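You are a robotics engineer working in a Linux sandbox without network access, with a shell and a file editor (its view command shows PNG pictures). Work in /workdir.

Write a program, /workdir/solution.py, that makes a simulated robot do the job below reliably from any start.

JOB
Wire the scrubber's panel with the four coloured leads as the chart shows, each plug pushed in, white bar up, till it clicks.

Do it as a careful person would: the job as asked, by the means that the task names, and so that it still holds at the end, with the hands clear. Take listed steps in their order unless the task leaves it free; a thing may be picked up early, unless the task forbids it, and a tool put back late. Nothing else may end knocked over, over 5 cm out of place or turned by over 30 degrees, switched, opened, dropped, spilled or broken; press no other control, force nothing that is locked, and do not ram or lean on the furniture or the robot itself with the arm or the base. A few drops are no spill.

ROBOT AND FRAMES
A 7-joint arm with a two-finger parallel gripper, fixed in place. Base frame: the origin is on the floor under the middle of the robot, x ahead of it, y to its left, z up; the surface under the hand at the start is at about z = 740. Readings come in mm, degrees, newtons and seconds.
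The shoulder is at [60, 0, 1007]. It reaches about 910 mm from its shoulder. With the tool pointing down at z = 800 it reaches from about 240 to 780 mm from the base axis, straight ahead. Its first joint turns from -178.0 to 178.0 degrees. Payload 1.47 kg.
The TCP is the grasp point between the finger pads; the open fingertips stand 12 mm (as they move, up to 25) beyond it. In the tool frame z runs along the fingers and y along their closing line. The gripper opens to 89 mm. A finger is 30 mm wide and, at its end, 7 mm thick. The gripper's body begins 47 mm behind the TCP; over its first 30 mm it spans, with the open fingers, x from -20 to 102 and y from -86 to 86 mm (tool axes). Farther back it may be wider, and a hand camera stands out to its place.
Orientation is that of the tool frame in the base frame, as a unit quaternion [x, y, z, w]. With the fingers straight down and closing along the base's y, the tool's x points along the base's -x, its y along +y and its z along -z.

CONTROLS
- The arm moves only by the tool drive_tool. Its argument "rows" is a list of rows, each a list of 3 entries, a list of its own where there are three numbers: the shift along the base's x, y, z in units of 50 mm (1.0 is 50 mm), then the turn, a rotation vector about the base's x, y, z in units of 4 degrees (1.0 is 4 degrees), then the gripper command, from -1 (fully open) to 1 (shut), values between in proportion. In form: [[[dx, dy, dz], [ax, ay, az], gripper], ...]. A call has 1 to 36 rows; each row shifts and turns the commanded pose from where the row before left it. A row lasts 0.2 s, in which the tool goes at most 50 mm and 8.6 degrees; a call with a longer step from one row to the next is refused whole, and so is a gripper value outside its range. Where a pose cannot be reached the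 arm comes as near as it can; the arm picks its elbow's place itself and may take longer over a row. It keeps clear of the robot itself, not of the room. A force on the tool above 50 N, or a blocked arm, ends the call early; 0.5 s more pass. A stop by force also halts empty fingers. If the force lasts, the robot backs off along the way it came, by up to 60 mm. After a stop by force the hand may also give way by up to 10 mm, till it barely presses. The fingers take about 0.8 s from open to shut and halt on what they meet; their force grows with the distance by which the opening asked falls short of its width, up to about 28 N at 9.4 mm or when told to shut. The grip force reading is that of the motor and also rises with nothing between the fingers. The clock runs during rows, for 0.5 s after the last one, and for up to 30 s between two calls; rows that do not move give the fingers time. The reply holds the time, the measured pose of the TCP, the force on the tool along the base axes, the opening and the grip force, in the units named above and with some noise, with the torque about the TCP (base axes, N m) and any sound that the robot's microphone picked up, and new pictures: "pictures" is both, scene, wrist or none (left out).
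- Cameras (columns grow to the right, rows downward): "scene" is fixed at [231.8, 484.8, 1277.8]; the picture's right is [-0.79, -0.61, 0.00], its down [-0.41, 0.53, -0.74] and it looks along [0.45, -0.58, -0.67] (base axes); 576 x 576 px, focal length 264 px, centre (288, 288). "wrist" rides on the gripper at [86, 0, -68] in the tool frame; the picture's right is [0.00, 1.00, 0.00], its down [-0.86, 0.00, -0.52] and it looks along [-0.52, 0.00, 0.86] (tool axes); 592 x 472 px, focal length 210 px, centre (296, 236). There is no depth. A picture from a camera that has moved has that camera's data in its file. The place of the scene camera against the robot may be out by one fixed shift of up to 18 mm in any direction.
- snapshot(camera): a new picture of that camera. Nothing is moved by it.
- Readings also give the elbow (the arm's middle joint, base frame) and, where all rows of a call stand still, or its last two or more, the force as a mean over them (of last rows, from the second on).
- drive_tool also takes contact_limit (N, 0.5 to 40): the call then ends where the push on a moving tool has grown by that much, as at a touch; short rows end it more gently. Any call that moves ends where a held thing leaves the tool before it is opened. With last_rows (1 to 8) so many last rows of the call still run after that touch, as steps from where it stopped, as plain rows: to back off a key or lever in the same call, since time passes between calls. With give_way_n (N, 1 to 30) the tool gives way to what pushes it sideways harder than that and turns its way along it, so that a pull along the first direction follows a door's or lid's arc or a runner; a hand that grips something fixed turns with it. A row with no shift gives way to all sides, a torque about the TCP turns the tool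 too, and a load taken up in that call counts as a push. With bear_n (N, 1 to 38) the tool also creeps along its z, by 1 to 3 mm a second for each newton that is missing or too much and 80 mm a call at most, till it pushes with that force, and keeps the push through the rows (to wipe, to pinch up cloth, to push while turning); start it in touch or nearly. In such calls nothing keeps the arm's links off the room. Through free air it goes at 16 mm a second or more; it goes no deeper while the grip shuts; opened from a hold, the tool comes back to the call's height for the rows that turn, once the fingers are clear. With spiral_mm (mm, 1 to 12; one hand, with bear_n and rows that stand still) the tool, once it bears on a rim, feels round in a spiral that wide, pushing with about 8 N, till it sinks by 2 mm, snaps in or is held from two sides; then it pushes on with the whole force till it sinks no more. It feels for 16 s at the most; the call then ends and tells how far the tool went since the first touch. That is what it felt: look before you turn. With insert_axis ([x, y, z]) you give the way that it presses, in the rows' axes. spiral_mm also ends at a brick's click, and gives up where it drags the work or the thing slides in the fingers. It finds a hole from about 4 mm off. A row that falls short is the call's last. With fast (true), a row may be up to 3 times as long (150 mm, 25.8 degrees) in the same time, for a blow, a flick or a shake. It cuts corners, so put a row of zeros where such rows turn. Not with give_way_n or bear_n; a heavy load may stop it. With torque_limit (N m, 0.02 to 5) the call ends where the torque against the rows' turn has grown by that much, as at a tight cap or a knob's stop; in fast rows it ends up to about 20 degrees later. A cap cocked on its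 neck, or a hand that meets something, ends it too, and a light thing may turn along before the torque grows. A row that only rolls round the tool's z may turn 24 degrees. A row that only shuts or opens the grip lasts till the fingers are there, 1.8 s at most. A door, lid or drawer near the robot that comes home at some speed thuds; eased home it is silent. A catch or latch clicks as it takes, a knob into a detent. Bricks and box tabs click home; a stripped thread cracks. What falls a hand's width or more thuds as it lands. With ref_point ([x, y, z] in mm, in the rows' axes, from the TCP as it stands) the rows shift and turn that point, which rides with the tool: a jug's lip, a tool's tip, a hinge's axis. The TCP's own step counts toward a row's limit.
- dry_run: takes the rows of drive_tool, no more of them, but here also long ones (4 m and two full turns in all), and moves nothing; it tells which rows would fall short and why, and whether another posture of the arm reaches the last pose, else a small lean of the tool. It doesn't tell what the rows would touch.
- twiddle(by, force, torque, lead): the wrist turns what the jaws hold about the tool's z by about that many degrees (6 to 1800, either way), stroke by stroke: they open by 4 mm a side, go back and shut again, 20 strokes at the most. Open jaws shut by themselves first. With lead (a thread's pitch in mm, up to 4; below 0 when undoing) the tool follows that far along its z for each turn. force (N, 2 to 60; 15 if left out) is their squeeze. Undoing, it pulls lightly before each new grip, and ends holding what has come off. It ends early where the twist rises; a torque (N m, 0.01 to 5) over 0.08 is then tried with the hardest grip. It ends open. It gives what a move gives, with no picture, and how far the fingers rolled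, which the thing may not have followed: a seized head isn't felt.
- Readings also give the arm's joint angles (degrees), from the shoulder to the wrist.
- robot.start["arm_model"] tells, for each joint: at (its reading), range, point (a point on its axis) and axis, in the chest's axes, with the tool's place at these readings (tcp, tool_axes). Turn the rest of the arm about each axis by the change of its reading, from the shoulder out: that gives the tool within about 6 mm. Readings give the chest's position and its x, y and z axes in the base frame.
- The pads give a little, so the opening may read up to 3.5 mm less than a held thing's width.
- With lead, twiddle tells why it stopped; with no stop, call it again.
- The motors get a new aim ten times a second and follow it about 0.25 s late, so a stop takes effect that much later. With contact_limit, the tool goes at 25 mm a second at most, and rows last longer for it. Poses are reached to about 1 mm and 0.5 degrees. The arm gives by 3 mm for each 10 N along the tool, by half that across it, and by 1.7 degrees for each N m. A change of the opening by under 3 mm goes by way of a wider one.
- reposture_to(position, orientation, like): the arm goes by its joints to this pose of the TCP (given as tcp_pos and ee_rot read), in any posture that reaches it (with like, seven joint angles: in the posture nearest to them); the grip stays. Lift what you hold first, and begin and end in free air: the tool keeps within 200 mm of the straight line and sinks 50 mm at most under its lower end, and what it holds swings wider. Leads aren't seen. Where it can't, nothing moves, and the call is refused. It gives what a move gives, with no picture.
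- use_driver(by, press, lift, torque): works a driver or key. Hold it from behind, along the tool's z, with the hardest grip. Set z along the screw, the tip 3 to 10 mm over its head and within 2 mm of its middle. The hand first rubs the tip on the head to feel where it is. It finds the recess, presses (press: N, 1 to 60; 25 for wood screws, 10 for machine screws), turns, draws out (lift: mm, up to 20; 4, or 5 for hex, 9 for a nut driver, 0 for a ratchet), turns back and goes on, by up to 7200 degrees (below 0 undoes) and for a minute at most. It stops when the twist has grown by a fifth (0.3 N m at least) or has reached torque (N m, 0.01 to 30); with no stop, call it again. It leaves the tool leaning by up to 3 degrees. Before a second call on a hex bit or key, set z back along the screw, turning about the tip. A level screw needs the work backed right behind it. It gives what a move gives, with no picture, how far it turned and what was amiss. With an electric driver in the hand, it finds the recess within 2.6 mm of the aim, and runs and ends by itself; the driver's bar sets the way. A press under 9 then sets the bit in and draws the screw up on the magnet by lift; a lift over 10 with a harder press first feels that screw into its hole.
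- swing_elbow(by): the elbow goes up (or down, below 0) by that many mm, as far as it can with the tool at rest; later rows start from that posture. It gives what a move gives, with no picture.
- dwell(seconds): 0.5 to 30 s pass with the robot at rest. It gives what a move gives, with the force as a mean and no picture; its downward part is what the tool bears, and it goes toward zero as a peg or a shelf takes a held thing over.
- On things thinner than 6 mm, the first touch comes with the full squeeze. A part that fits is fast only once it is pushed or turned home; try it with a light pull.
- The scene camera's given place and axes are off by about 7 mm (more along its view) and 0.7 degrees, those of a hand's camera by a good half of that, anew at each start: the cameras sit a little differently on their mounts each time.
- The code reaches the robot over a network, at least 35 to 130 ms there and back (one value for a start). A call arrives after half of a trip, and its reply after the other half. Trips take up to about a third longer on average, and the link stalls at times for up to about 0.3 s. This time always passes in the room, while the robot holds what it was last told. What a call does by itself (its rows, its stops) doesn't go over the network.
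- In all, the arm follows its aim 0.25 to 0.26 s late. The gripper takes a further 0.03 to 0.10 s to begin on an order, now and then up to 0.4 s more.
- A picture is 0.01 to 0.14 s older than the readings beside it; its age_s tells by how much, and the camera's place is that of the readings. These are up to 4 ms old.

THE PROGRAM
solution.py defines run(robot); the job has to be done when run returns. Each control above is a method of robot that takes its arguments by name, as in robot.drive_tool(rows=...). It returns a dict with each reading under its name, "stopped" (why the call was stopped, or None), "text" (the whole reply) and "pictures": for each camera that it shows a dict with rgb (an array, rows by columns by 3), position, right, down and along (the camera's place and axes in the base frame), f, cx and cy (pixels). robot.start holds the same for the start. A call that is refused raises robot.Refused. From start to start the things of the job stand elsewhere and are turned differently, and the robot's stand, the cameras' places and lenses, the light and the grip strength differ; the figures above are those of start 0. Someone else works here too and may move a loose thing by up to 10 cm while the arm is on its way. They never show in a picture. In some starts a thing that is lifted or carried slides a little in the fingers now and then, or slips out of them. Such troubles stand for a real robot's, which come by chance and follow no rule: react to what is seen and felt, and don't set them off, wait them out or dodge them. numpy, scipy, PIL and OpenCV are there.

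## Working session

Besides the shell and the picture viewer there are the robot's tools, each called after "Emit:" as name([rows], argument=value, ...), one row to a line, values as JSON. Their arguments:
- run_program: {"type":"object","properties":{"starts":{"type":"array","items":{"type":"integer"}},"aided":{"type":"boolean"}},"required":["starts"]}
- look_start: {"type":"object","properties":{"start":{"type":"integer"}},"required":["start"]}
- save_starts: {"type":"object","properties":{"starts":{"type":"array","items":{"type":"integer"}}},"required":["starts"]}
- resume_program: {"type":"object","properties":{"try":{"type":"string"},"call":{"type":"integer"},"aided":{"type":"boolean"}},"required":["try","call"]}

Start 0 reads:
time_s: 0.0
tcp_pos: [389.1, 18.9, 1065.6]
ee_rot: [0.0, 1.0, 0.0, 0.0]
contact_force: [0.4, -0.6, -0.1]
torque: [0.02, 0.02, 0.0]
finger_gap: 88.7
grip_force: 0.0
joint angles: [77.2, -53.0, -46.0, 125.0, -35.3, 96.2, -139.1]
elbow: [51.7, -216.7, 1211.8]
chest position: [0.0, 0.2, 1006.9]
chest axes: [[1.0, 0.0, 0.0], [0.0, 1.0, 0.0], [0.0, 0.0, 1.0]]
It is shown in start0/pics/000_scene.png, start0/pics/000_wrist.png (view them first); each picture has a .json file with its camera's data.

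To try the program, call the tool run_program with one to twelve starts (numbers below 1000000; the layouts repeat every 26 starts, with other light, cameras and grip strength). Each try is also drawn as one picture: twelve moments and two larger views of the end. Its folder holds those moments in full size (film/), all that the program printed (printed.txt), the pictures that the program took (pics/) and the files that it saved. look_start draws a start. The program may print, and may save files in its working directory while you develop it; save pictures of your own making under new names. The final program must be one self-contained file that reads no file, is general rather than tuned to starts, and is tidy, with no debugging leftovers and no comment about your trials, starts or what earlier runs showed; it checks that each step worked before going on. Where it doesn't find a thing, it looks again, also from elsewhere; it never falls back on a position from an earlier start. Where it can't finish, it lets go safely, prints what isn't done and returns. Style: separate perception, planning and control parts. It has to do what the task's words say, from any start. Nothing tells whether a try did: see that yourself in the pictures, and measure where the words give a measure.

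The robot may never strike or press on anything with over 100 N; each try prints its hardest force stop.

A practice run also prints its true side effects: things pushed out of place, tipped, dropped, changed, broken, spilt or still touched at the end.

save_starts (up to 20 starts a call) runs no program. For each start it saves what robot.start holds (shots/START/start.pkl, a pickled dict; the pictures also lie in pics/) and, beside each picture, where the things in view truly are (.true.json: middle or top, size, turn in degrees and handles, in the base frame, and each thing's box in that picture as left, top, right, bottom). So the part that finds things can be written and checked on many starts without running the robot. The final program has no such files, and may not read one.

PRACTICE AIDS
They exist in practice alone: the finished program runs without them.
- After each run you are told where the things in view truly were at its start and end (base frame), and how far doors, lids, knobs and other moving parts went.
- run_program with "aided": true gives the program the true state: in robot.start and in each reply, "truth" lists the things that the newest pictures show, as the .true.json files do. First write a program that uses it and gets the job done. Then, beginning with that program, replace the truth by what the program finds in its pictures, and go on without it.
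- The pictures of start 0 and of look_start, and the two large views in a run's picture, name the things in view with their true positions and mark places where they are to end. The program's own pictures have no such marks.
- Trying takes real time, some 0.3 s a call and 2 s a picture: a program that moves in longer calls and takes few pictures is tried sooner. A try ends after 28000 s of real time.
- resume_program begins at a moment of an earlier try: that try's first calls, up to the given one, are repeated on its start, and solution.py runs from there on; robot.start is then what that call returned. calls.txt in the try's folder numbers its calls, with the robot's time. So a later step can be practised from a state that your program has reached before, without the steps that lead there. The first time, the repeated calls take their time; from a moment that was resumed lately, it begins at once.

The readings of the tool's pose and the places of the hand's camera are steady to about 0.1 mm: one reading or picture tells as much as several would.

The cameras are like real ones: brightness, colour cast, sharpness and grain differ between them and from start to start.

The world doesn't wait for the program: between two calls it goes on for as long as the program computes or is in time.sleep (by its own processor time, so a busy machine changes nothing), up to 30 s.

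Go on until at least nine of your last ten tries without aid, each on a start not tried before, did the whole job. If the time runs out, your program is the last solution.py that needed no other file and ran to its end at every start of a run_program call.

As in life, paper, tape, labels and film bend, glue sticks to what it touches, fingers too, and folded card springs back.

View /workdir/start0/pics/000_scene.png

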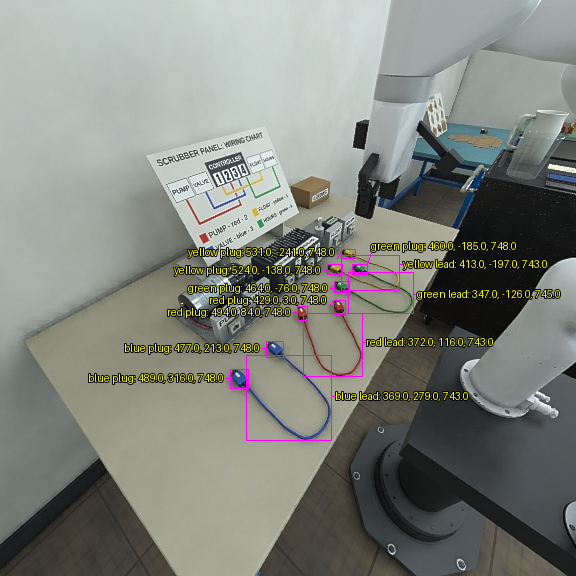

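View /workdir/start0/pics/000_wrist.png

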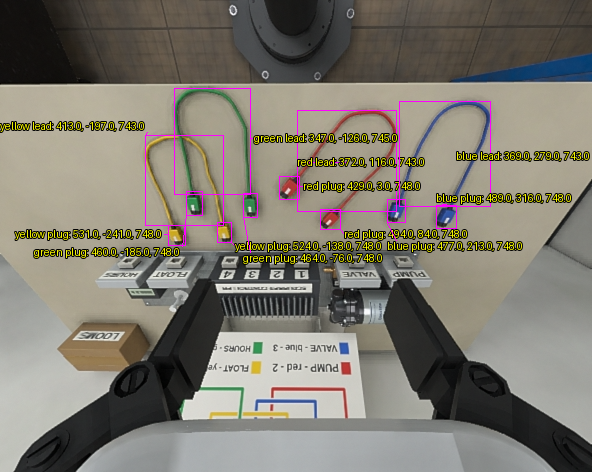

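```bash
cd /workdir; ls -laR . | head -50; cat start0/pics/*.json; nproc; free -g; python3 -V; pip list 2>/dev/null
```

```text
.:
total 16
drwxr-xr-x  4 agent agent 4096 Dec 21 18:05 .
drwxr-xr-x 22 root  root  4096 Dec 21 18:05 ..
drwxr-xr-x  2 agent agent 4096 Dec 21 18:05 pics
drwxr-xr-x  3 agent agent 4096 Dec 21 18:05 start0

./pics:
total 8
drwxr-xr-x 2 agent agent 4096 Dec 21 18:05 .
drwxr-xr-x 4 agent agent 4096 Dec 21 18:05 ..

./start0:
total 12
drwxr-xr-x 3 agent agent 4096 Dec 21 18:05 .
drwxr-xr-x 4 agent agent 4096 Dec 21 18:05 ..
drwxr-xr-x 2 agent agent 4096 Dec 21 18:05 pics

./start0/pics:
total 788
drwxr-xr-x 2 agent agent   4096 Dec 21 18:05 .
drwxr-xr-x 3 agent agent   4096 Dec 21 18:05 ..
-rw-r--r-- 1 agent agent    197 Jan  1  1970 000_scene.json
-rw-r--r-- 1 agent agent 431352 Jan  1  1970 000_scene.png
-rw-r--r-- 1 agent agent    194 Jan  1  1970 000_wrist.json
-rw-r--r-- 1 agent agent 356125 Jan  1  1970 000_wrist.png
{"position": [231.8, 484.8, 1277.8], "right": [-0.7889, -0.6145, 0.0], "down": [-0.4142, 0.5318, -0.7387], "along": [0.4539, -0.5827, -0.6741], "f": 264.0, "cx": 288.0, "cy": 288.0, "age_s": 0.026}{"position": [301.7, 18.0, 1133.4], "right": [0.0005, 1.0, -0.0006], "down": [0.8571, -0.0002, 0.5153], "along": [0.5153, -0.0008, -0.8571], "f": 210.1, "cx": 296.0, "cy": 236.0, "age_s": 0.023}2
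               total        used        free      shared  buff/cache   available
Mem:               3           0           3           0           0           3
Swap:              0           0           0
Python 3.13.15
```

Emit:
save_starts(starts=[0,1,2,3,4,5,6,7,8,9,10,11,12])

```text
shots/0: start.pkl, pics/000_scene.true.json, pics/000_wrist.true.json
shots/1: start.pkl, pics/000_scene.true.json, pics/000_wrist.true.json
shots/2: start.pkl, pics/000_scene.true.json, pics/000_wrist.true.json
shots/3: start.pkl, pics/000_scene.true.json, pics/000_wrist.true.json
shots/4: start.pkl, pics/000_scene.true.json, pics/000_wrist.true.json
shots/5: start.pkl, pics/000_scene.true.json, pics/000_wrist.true.json
shots/6: start.pkl, pics/000_scene.true.json, pics/000_wrist.true.json
shots/7: start.pkl, pics/000_scene.true.json, pics/000_wrist.true.json
shots/8: start.pkl, pics/000_scene.true.json, pics/000_wrist.true.json
shots/9: start.pkl, pics/000_scene.true.json, pics/000_wrist.true.json
shots/10: start.pkl, pics/000_scene.true.json, pics/000_wrist.true.json
shots/11: start.pkl, pics/000_scene.true.json, pics/000_wrist.true.json
shots/12: start.pkl, pics/000_scene.true.json, pics/000_wrist.true.json
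```

```bash
cd /workdir; ls shots/0 shots/0/pics; cat shots/0/pics/000_wrist.true.json; echo; cat shots/0/pics/000_scene.true.json; python3 -c "
import pickle
d=pickle.load(open('shots/0/start.pkl','rb'))
for k,v in d.items():
    if k!='pictures': print(k,':',v)
print({k:(v if k!='rgb' else v.shape) for k,v in d['pictures']['wrist'].items()})
"
```

```text
shots/0:
pics
start.pkl

shots/0/pics:
000_scene.json
000_scene.png
000_scene.true.json
000_wrist.json
000_wrist.png
000_wrist.true.json
{"time_s": 0.0, "things": [{"name": "red lead", "centre": [372.0, 116.0, 743.0], "corners": [[347.0, 181.0, 742.0], [309.0, 115.0, 742.0], [411.0, 17.0, 748.0], [476.0, 98.0, 748.0]], "top_z": 748.0, "box": [297, 110, 396, 211]}, {"name": "red plug", "centre": [494.0, 84.0, 748.0], "size": [16.0, 22.0, 46.0], "yaw": 145.0, "tilt": 90, "foot_top_z": [740.0, 756.0], "box": [320, 209, 340, 229]}, {"name": "red plug", "centre": [429.0, 3.0, 748.0], "size": [16.0, 22.0, 46.0], "yaw": 146.0, "tilt": 90, "foot_top_z": [740.0, 756.0], "box": [279, 176, 299, 199]}, {"name": "blue lead", "centre": [369.0, 279.0, 743.0], "corners": [[312.0, 322.0, 742.0], [306.0, 252.0, 742.0], [454.0, 216.0, 748.0], [466.0, 319.0, 748.0]], "top_z": 748.0, "box": [399, 101, 490, 206]}, {"name": "blue plug", "centre": [489.0, 316.0, 748.0], "size": [16.0, 22.0, 46.0], "yaw": 173.0, "tilt": 90, "foot_top_z": [740.0, 756.0], "box": [436, 205, 456, 228]}, {"name": "blue plug", "centre": [477.0, 213.0, 748.0], "size": [16.0, 22.0, 46.0], "yaw": 178.0, "tilt": 90, "foot_top_z": [740.0, 756.0], "box": [387, 199, 405, 222]}, {"name": "yellow lead", "centre": [413.0, -197.0, 743.0], "corners": [[501.0, -139.0, 748.0], [353.0, -160.0, 742.0], [359.0, -241.0, 742.0], [508.0, -243.0, 748.0]], "top_z": 748.0, "box": [145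, 135, 223, 225]}, {"name": "yellow plug", "centre": [524.0, -138.0, 748.0], "size": [16.0, 22.0, 46.0], "yaw": -179.0, "tilt": 90, "foot_top_z": [740.0, 756.0], "box": [217, 222, 231, 242]}, {"name": "yellow plug", "centre": [531.0, -241.0, 748.0], "size": [16.0, 22.0, 46.0], "yaw": 180.0, "tilt": 90, "foot_top_z": [740.0, 756.0], "box": [168, 225, 185, 245]}, {"name": "green lead", "centre": [347.0, -126.0, 745.0], "corners": [[290.0, -90.0, 742.0], [293.0, -168.0, 746.0], [437.0, -184.0, 748.0], [441.0, -76.0, 748.0]], "top_z": 748.0, "box": [174, 88, 250, 194]}, {"name": "green plug", "centre": [464.0, -76.0, 748.0], "size": [16.0, 22.0, 46.0], "yaw": -66.0, "tilt": 90, "foot_top_z": [740.0, 756.0], "box": [243, 193, 257, 217]}, {"name": "green plug", "centre": [460.0, -185.0, 748.0], "size": [16.0, 22.0, 46.0], "yaw": 177.0, "tilt": 89, "foot_top_z": [740.0, 757.0], "box": [186, 191, 202, 215]}]}
{"time_s": 0.0, "things": [{"name": "red lead", "centre": [372.0, 116.0, 743.0], "corners": [[347.0, 181.0, 742.0], [309.0, 115.0, 742.0], [411.0, 17.0, 748.0], [476.0, 98.0, 748.0]], "top_z": 748.0, "box": [303, 313, 362, 376]}, {"name": "red plug", "centre": [494.0, 84.0, 748.0], "size": [16.0, 22.0, 46.0], "yaw": 145.0, "tilt": 90, "foot_top_z": [740.0, 756.0], "box": [297, 306, 307, 320]}, {"name": "red plug", "centre": [429.0, 3.0, 748.0], "size": [16.0, 22.0, 46.0], "yaw": 146.0, "tilt": 90, "foot_top_z": [740.0, 756.0], "box": [333, 300, 345, 314]}, {"name": "blue lead", "centre": [369.0, 279.0, 743.0], "corners": [[312.0, 322.0, 742.0], [306.0, 252.0, 742.0], [454.0, 216.0, 748.0], [466.0, 319.0, 748.0]], "top_z": 748.0, "box": [246, 355, 331, 440]}, {"name": "blue plug", "centre": [489.0, 316.0, 748.0], "size": [16.0, 22.0, 46.0], "yaw": 173.0, "tilt": 90, "foot_top_z":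 [740.0, 756.0], "box": [230, 369, 248, 388]}, {"name": "blue plug", "centre": [477.0, 213.0, 748.0], "size": [16.0, 22.0, 46.0], "yaw": 178.0, "tilt": 90, "foot_top_z": [740.0, 756.0], "box": [266, 341, 283, 357]}, {"name": "yellow lead", "centre": [413.0, -197.0, 743.0], "corners": [[501.0, -139.0, 748.0], [353.0, -160.0, 742.0], [359.0, -241.0, 742.0], [508.0, -243.0, 748.0]], "top_z": 748.0, "box": [341, 255, 399, 290]}, {"name": "yellow plug", "centre": [524.0, -138.0, 748.0], "size": [16.0, 22.0, 46.0], "yaw": -179.0, "tilt": 90, "foot_top_z": [740.0, 756.0], "box": [327, 264, 342, 274]}, {"name": "yellow plug", "centre": [531.0, -241.0, 748.0], "size": [16.0, 22.0, 46.0], "yaw": 180.0, "tilt": 90, "foot_top_z": [740.0, 756.0], "box": [341, 249, 355, 258]}, {"name": "green lead", "centre": [347.0, -126.0, 745.0], "corners": [[290.0, -90.0, 742.0], [293.0, -168.0, 746.0], [437.0, -184.0, 748.0], [441.0, -76.0, 748.0]], "top_z": 748.0, "box": [348, 272, 413, 313]}, {"name": "green plug", "centre": [464.0, -76.0, 748.0], "size": [16.0, 22.0, 46.0], "yaw": -66.0, "tilt": 90, "foot_top_z": [740.0, 756.0], "box": [334, 281, 349, 292]}, {"name": "green plug", "centre": [460.0, -185.0, 748.0], "size": [16.0, 22.0, 46.0], "yaw": 177.0, "tilt": 89, "foot_top_z": [740.0, 757.0], "box": [352, 264, 367, 274]}]}stopped : None
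text : time_s: 0.0
tcp_pos: [389.1, 18.9, 1065.6]
ee_rot: [0.0, 1.0, 0.0, 0.0]
contact_force: [0.4, -0.6, -0.1]
torque: [0.02, 0.02, 0.0]
finger_gap: 88.7
grip_force: 0.0
joint angles: [77.2, -53.0, -46.0, 125.0, -35.3, 96.2, -139.1]
elbow: [51.7, -216.7, 1211.8]
chest position: [0.0, 0.2, 1006.9]
chest axes: [[1.0, 0.0, 0.0], [0.0, 1.0, 0.0], [0.0, 0.0, 1.0]]
time_s : 0.0
tcp_pos : [389.1, 18.9, 1065.6]
ee_rot : [0.0, 1.0, 0.0, 0.0]
contact_force : [0.4, -0.6, -0.1]
torque : [0.02, 0.02, 0.0]
finger_gap : 88.7
grip_force : 0.0
joint angles : [77.2, -53.0, -46.0, 125.0, -35.3, 96.2, -139.1]
elbow : [51.7, -216.7, 1211.8]
chest position : [0.0, 0.2, 1006.9]
chest axes : [[1.0, 0.0, 0.0], [0.0, 1.0, 0.0], [0.0, 0.0, 1.0]]
arm_model : {'at': [77.18, -53.0, -46.04, 125.02, -35.33, 96.24, -139.14], 'range': [[-175.0, 175.0], [-116.0, 118.0], [-175.0, 175.0], [-3.0, 181.0], [-175.0, 175.0], [-95.0, 178.0], [-175.0, 175.0]], 'point': [[60.0, 0.0, 0.0], [60.0, 0.0, 0.0], [8.1, -228.2, 176.3], [49.8, -215.2, 205.4], [331.6, -31.1, 305.5], [331.6, -31.1, 305.5], [389.1, 18.6, 208.5]], 'axis': [[0.0, 0.0, 1.0], [-0.9751, 0.2219, 0.0], [-0.1772, -0.7788, 0.6017], [-0.5808, 0.5764, 0.5749], [0.7524, 0.6497, 0.1088], [-0.6535, 0.7569, 0.0], [0.0001, 0.0001, -1.0]], 'slides': [False, False, False, False, False, False, False], 'tcp': [389.1, 18.6, 58.7], 'tool_axes': [[-1.0, 0.0008, -0.0001], [0.0008, 1.0, 0.0001], [0.0001, 0.0001, -1.0]]}
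{'position': array([ 301.7,   18. , 1133.4]), 'right': array([ 5.e-04,  1.e+00, -6.e-04]), 'down': array([ 8.571e-01, -2.000e-04,  5.153e-01]), 'along': array([ 5.153e-01, -8.000e-04, -8.571e-01]), 'f': 210.1, 'cx': 296.0, 'cy': 236.0, 'age_s': 0.023, 'rgb': (472, 592, 3)}
```

```bash
cd /workdir; mkdir -p v; cat > mont.py <<'E'
import sys,cv2,numpy as np
def mont(ims,cols,out):
    h=max(i.shape[0] for i in ims); w=max(i.shape[1] for i in ims)
    rows=(len(ims)+cols-1)//cols
    M=np.zeros((rows*h,cols*w,3),np.uint8)
    for k,i in enumerate(ims):
        if i.ndim==2: i=cv2.cvtColor(i,cv2.COLOR_GRAY2BGR)
        M[k//cols*h:k//cols*h+i.shape[0],k%cols*w:k%cols*w+i.shape[1]]=i
    cv2.imwrite(out,M)
E
python3 -c "
from mont import *
mont([cv2.imread(f'shots/{i}/pics/000_wrist.png')[::-1,::-1] for i in range(0,9)],3,'v/a.png')
mont([cv2.imread(f'shots/{i}/pics/000_scene.png') for i in range(0,9)],3,'v/b.png')
"
```

```text
(no output)
```

View /workdir/v/a.png

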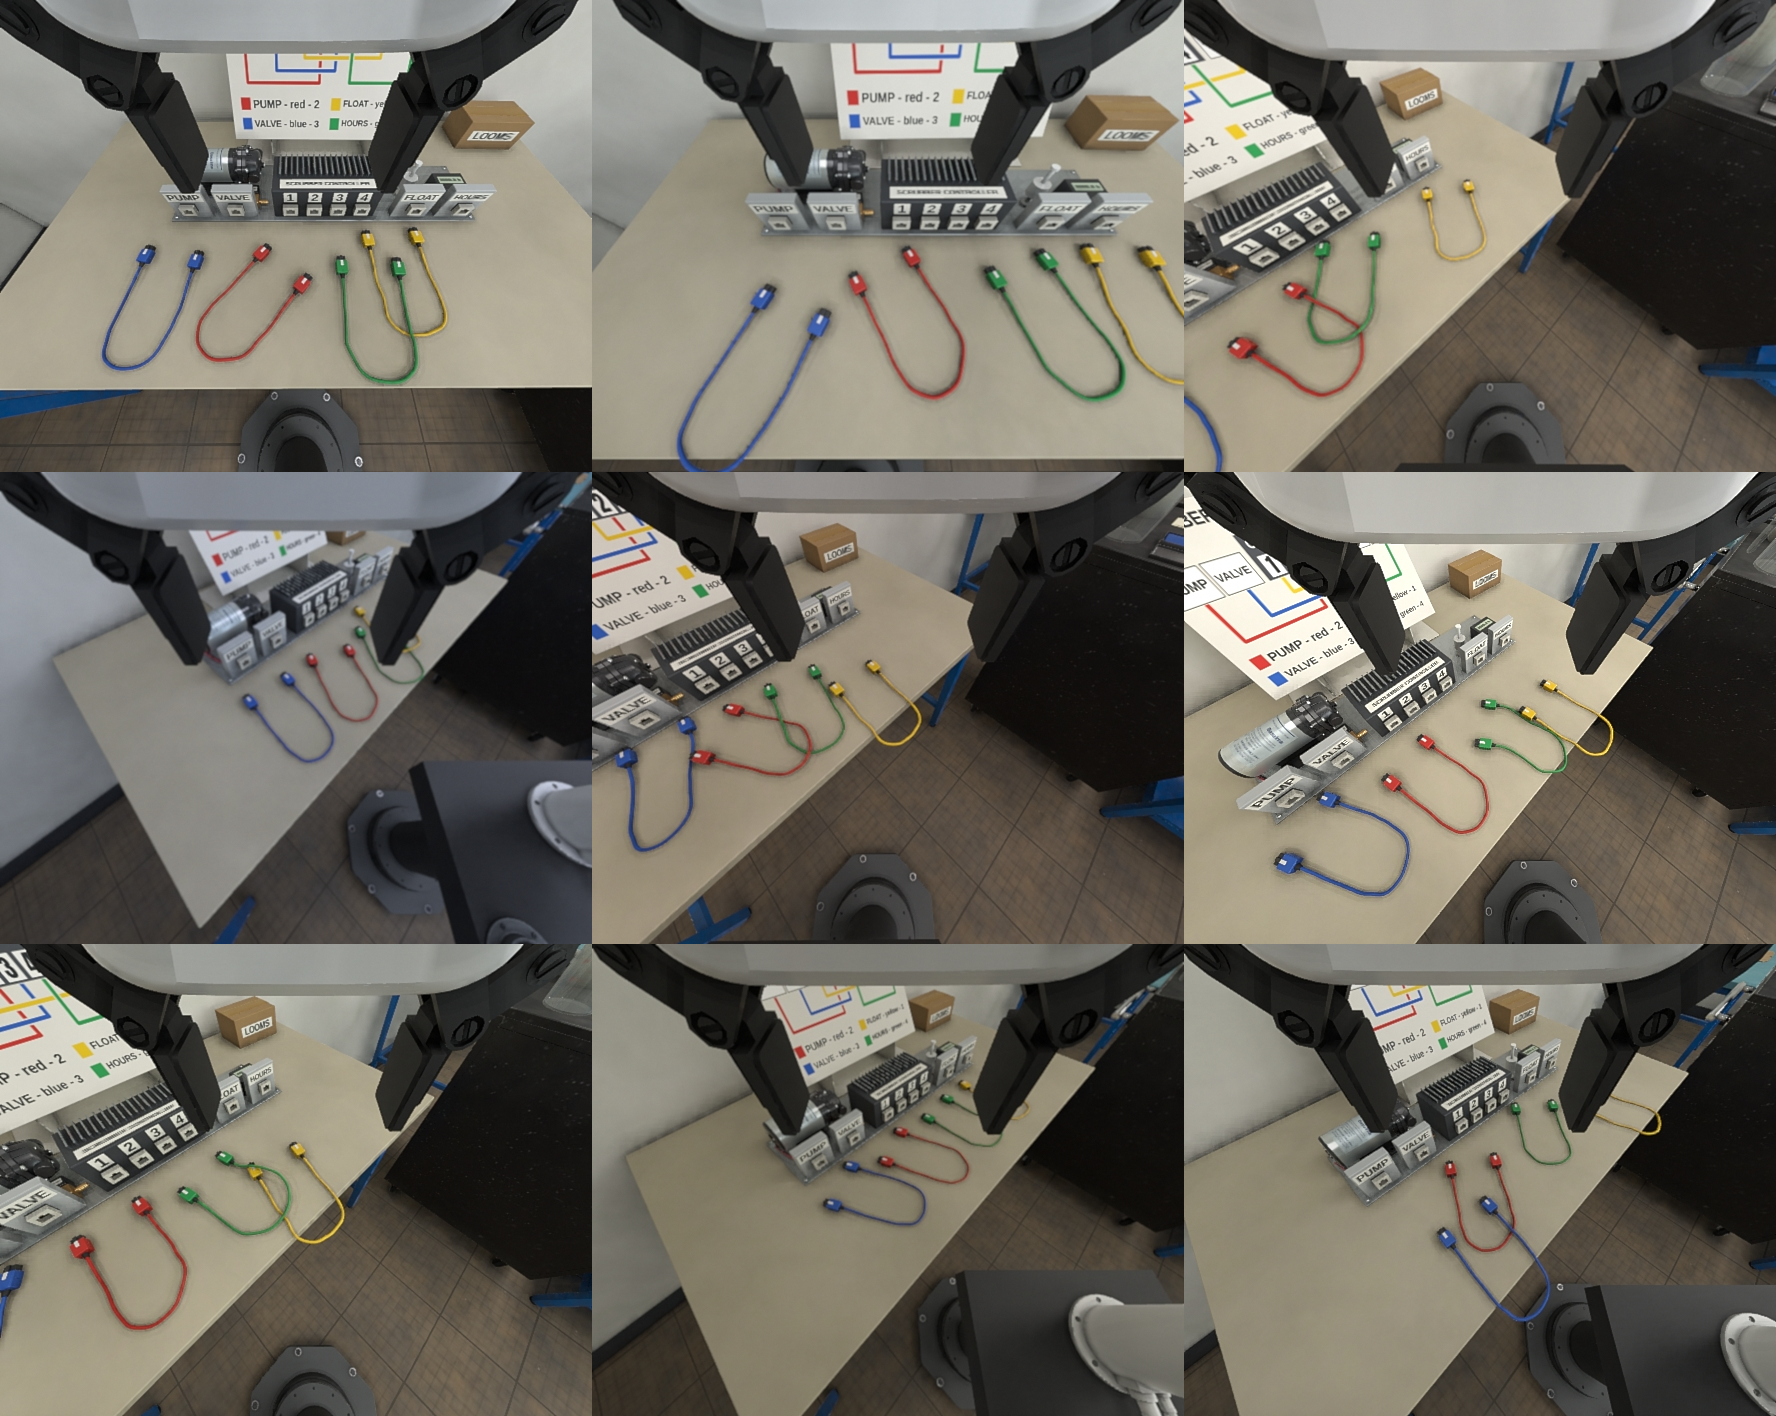

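View /workdir/v/b.png

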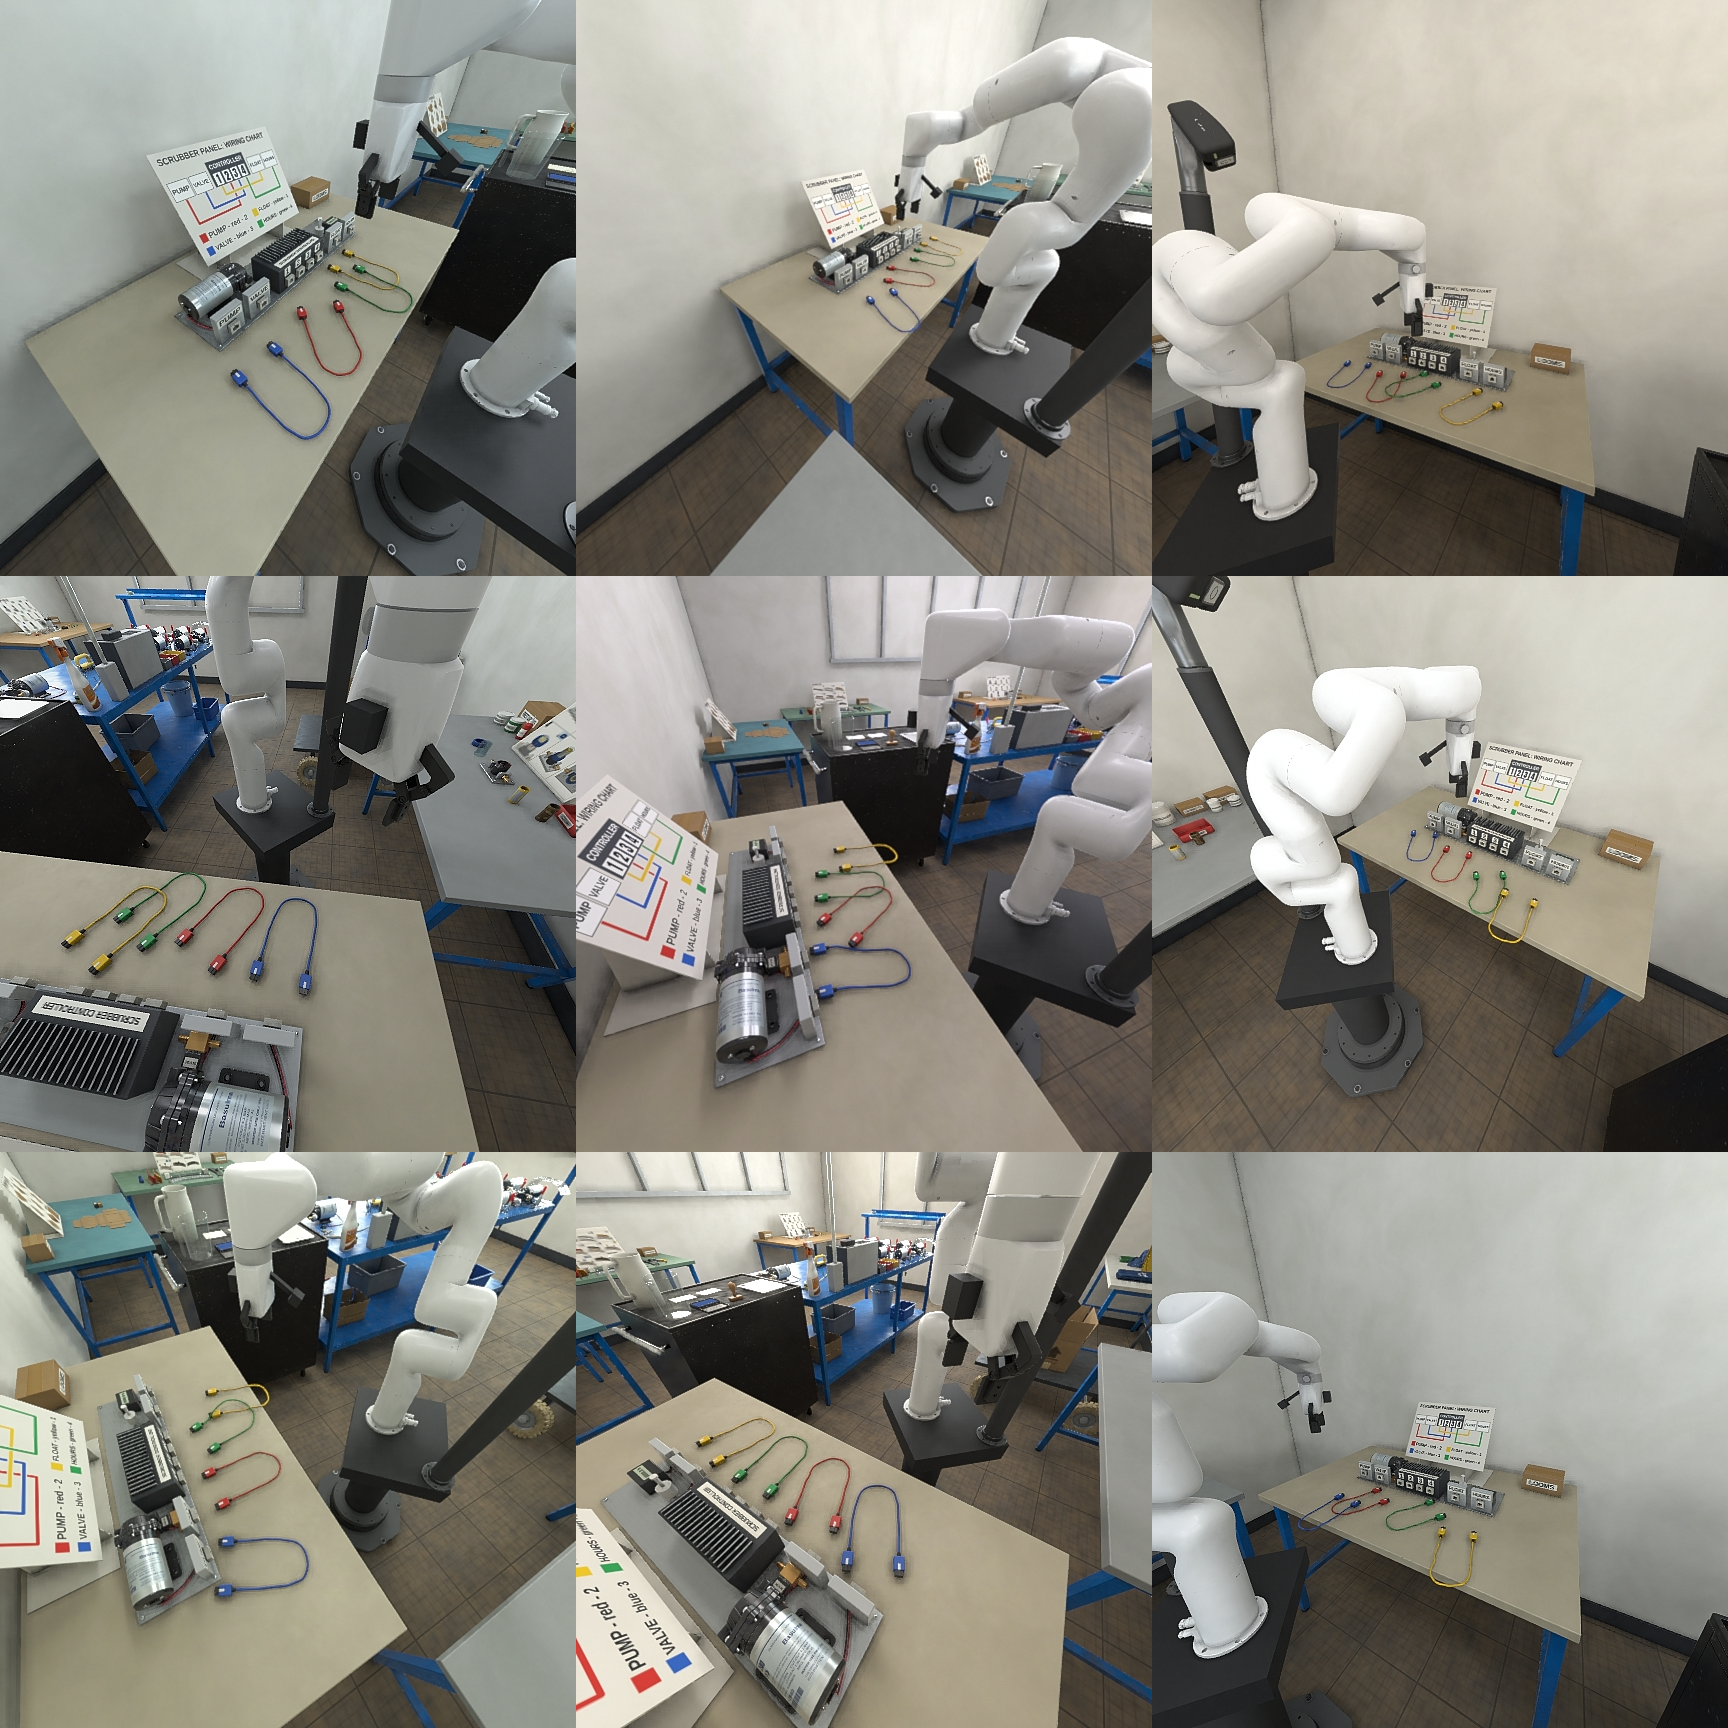

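Emit:
save_starts(starts=[13,14,15,16,17,18,19,20,21,22,23,24,25])

```text
shots/13: start.pkl, pics/000_scene.true.json, pics/000_wrist.true.json
shots/14: start.pkl, pics/000_scene.true.json, pics/000_wrist.true.json
shots/15: start.pkl, pics/000_scene.true.json, pics/000_wrist.true.json
shots/16: start.pkl, pics/000_scene.true.json, pics/000_wrist.true.json
shots/17: start.pkl, pics/000_scene.true.json, pics/000_wrist.true.json
shots/18: start.pkl, pics/000_scene.true.json, pics/000_wrist.true.json
shots/19: start.pkl, pics/000_scene.true.json, pics/000_wrist.true.json
shots/20: start.pkl, pics/000_scene.true.json, pics/000_wrist.true.json
shots/21: start.pkl, pics/000_scene.true.json, pics/000_wrist.true.json
shots/22: start.pkl, pics/000_scene.true.json, pics/000_wrist.true.json
shots/23: start.pkl, pics/000_scene.true.json, pics/000_wrist.true.json
shots/24: start.pkl, pics/000_scene.true.json, pics/000_wrist.true.json
shots/25: start.pkl, pics/000_scene.true.json, pics/000_wrist.true.json
```

```bash
cd /workdir; python3 -c "
from mont import *
import pickle,json
mont([cv2.imread(f'shots/{i}/pics/000_wrist.png')[::-1,::-1] for i in range(9,18)],3,'v/a.png')
mont([cv2.imread(f'shots/{i}/pics/000_wrist.png')[::-1,::-1] for i in range(18,26)],3,'v/b.png')
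for i in range(26):
    d=pickle.load(open(f'shots/{i}/start.pkl','rb'))
    w=d['pictures']['wrist']; s=d['pictures']['scene']
    print(i,d['tcp_pos'],d['ee_rot'],d['chest position'],'f',w['f'],s['f'],w['rgb'].shape,s['position'],d['joint angles'])
"
```

```text
0 [389.1, 18.9, 1065.6] [0.0, 1.0, 0.0, 0.0] [0.0, 0.2, 1006.9] f 210.1 264.0 (472, 592, 3) [ 231.8  484.8 1277.8] [77.2, -53.0, -46.0, 125.0, -35.3, 96.2, -139.1]
1 [457.3, -103.7, 1021.9] [0.0, 1.0, 0.0, 0.0] [0.0, 0.1, 1007.1] f 210.1 227.1 (472, 592, 3) [  63.5  633.5 1280.2] [-40.7, -14.3, 23.5, 121.5, 6.0, 71.8, 160.2]
2 [379.5, 97.2, 1070.4] [0.0, 1.0, 0.0, 0.0] [-0.0, 0.1, 1007.2] f 210.1 263.5 (472, 592, 3) [ 228.4 -625.6 1291.4] [68.4, -37.9, -36.5, 125.4, -21.5, 86.9, -140.7]
3 [129.3, 464.7, 1073.8] [0.0, 1.0, 0.0, 0.0] [-0.0, -0.0, 1007.0] f 210.1 231.9 (472, 592, 3) [ 390.3  637.4 1274.6] [81.2, -1.8, 0.4, 101.5, 0.0, 80.4, -98.5]
4 [388.5, -51.4, 1068.7] [0.0, 1.0, 0.0, 0.0] [-0.0, -0.1, 1007.2] f 210.1 269.7 (472, 592, 3) [ 229.   631.5 1279.2] [63.7, -51.0, -45.9, 124.3, -34.1, 95.3, -152.8]
5 [408.7, 235.9, 1119.4] [0.0, 1.0, 0.0, 0.0] [0.0, -0.1, 1006.9] f 210.1 264.9 (472, 592, 3) [ 223.2 -480.4 1438.4] [87.2, -15.5, -44.8, 102.7, -10.9, 88.5, -136.2]
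6 [448.4, 57.0, 1039.7] [0.0, 1.0, 0.0, 0.0] [-0.0, 0.0, 1006.9] f 210.1 270.0 (472, 592, 3) [ 224.2  635.7 1433.9] [81.8, -37.1, -56.1, 120.3, -30.3, 83.6, -144.3]
7 [190.7, 353.5, 1096.8] [0.0, 1.0, 0.0, 0.0] [-0.3, 0.1, 1007.0] f 210.1 247.0 (472, 592, 3) [ 396.3  632.1 1276.7] [70.7, -19.4, -0.8, 115.1, -0.3, 84.3, -110.0]
8 [219.0, 419.3, 1075.5] [0.0, 1.0, 0.0, 0.0] [-0.1, -0.2, 1007.1] f 210.1 240.7 (472, 592, 3) [ 407.5 -476.4 1287. ] [68.4, -6.0, 0.8, 105.7, 0.1, 80.3, -110.8]
9 [443.4, 240.7, 1076.9] [0.0, 1.0, 0.0, 0.0] [-0.0, -0.1, 1006.7] f 210.1 234.4 (472, 592, 3) [ 228.5 -629.7 1281.2] [65.7, -6.1, -31.6, 104.6, -3.2, 80.6, -145.2]
10 [378.5, 376.7, 1123.4] [0.0, 1.0, 0.0, 0.0] [0.1, 0.1, 1007.0] f 210.1 296.9 (472, 592, 3) [  61.1  631.4 1280.7] [49.1, 4.3, 0.7, 86.2, -0.1, 89.6, -130.1]
11 [462.7, -16.3, 1060.5] [0.0, 1.0, 0.0, 0.0] [-0.0, -0.0, 1006.8] f 210.1 261.2 (472, 592, 3) [  65.   630.7 1286.3] [80.7, -42.2, -59.2, 114.5, -35.3, 90.3, -150.7]
12 [403.9, 295.2, 1042.1] [0.0, 1.0, 0.0, 0.0] [-0.1, 0.3, 1006.9] f 210.1 237.3 (472, 592, 3) [  63.4  490.  1275.3] [40.5, -5.1, 0.2, 110.2, 0.0, 74.9, -139.3]
13 [251.4, 409.6, 1026.8] [0.0, 1.0, 0.0, 0.0] [-0.1, 0.0, 1007.0] f 210.1 237.5 (472, 592, 3) [ 226.7 -625.2 1290.1] [62.2, -5.1, 2.6, 112.7, 0.2, 72.4, -115.2]
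14 [393.4, -243.8, 1073.7] [0.0, 1.0, 0.0, 0.0] [0.0, 0.1, 1007.1] f 210.1 220.8 (472, 592, 3) [ 407.6  479.3 1281.3] [-39.3, -12.8, 2.8, 112.9, 0.6, 79.9, 143.3]
15 [252.5, 377.7, 1077.0] [0.0, 1.0, 0.0, 0.0] [-0.1, -0.2, 1006.9] f 210.1 233.1 (472, 592, 3) [ 396.4  491.1 1431.1] [62.9, -10.7, 0.1, 110.3, 0.0, 80.4, -117.0]
16 [145.2, 411.2, 1019.3] [0.0, 1.0, 0.0, 0.0] [-0.0, 0.0, 1007.0] f 210.1 285.7 (472, 592, 3) [ 222.9  636.1 1273.4] [77.9, -11.1, 0.4, 120.2, 0.1, 71.0, -101.8]
17 [416.2, 202.7, 1021.4] [0.0, 1.0, 0.0, 0.0] [0.1, -0.1, 1006.9] f 210.1 264.4 (472, 592, 3) [ 226.4 -476.  1287.3] [64.9, -15.7, -31.5, 121.7, -8.6, 72.0, -143.0]
18 [411.6, -325.8, 1024.8] [0.0, 1.0, 0.0, 0.0] [0.0, -0.0, 1007.1] f 210.1 248.9 (472, 592, 3) [ 235.   631.7 1284.2] [-42.8, 0.1, -0.1, 107.3, 0.0, 72.6, 137.2]
19 [119.2, 374.7, 1049.7] [0.0, 1.0, 0.0, 0.0] [0.0, -0.1, 1006.9] f 210.1 241.1 (472, 592, 3) [ 400.1 -479.5 1279.2] [80.5, -19.4, 0.4, 122.9, 0.1, 76.6, -99.1]
20 [381.6, 88.3, 1073.5] [0.0, 1.0, 0.0, 0.0] [0.2, 0.1, 1007.0] f 210.1 258.1 (472, 592, 3) [  66.4  496.9 1435.2] [67.4, -38.1, -36.7, 124.8, -21.6, 87.5, -142.0]
21 [257.6, 301.5, 1055.8] [0.0, 1.0, 0.0, 0.0] [-0.1, 0.0, 1007.0] f 210.1 295.7 (472, 592, 3) [ 398.   638.7 1431.9] [56.7, -23.1, 0.1, 124.9, 0.0, 78.2, -123.2]
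22 [281.0, 367.7, 1020.8] [0.0, 1.0, 0.0, 0.0] [0.0, -0.0, 1007.1] f 210.1 263.9 (472, 592, 3) [ 399.2 -624.5 1289.4] [58.4, -9.4, 0.6, 118.2, 0.1, 71.2, -121.1]
23 [369.8, 158.9, 1112.2] [0.0, 1.0, 0.0, 0.0] [-0.1, 0.1, 1007.0] f 210.1 256.3 (472, 592, 3) [ 228.2 -477.5 1284.9] [67.0, -29.1, -28.8, 116.3, -13.6, 89.7, -138.7]
24 [383.1, 172.8, 1088.0] [0.0, 1.0, 0.0, 0.0] [0.3, 0.1, 1006.9] f 210.1 225.9 (472, 592, 3) [  65.9 -633.5 1282.9] [65.7, -25.5, -29.2, 118.1, -12.2, 84.7, -139.9]
25 [403.8, 169.4, 1032.4] [0.0, 1.0, 0.0, 0.0] [-0.1, -0.0, 1007.0] f 210.1 283.3 (472, 592, 3) [ 396.3 -477.4 1282.6] [66.2, -22.9, -33.8, 124.6, -12.9, 75.2, -142.0]
```

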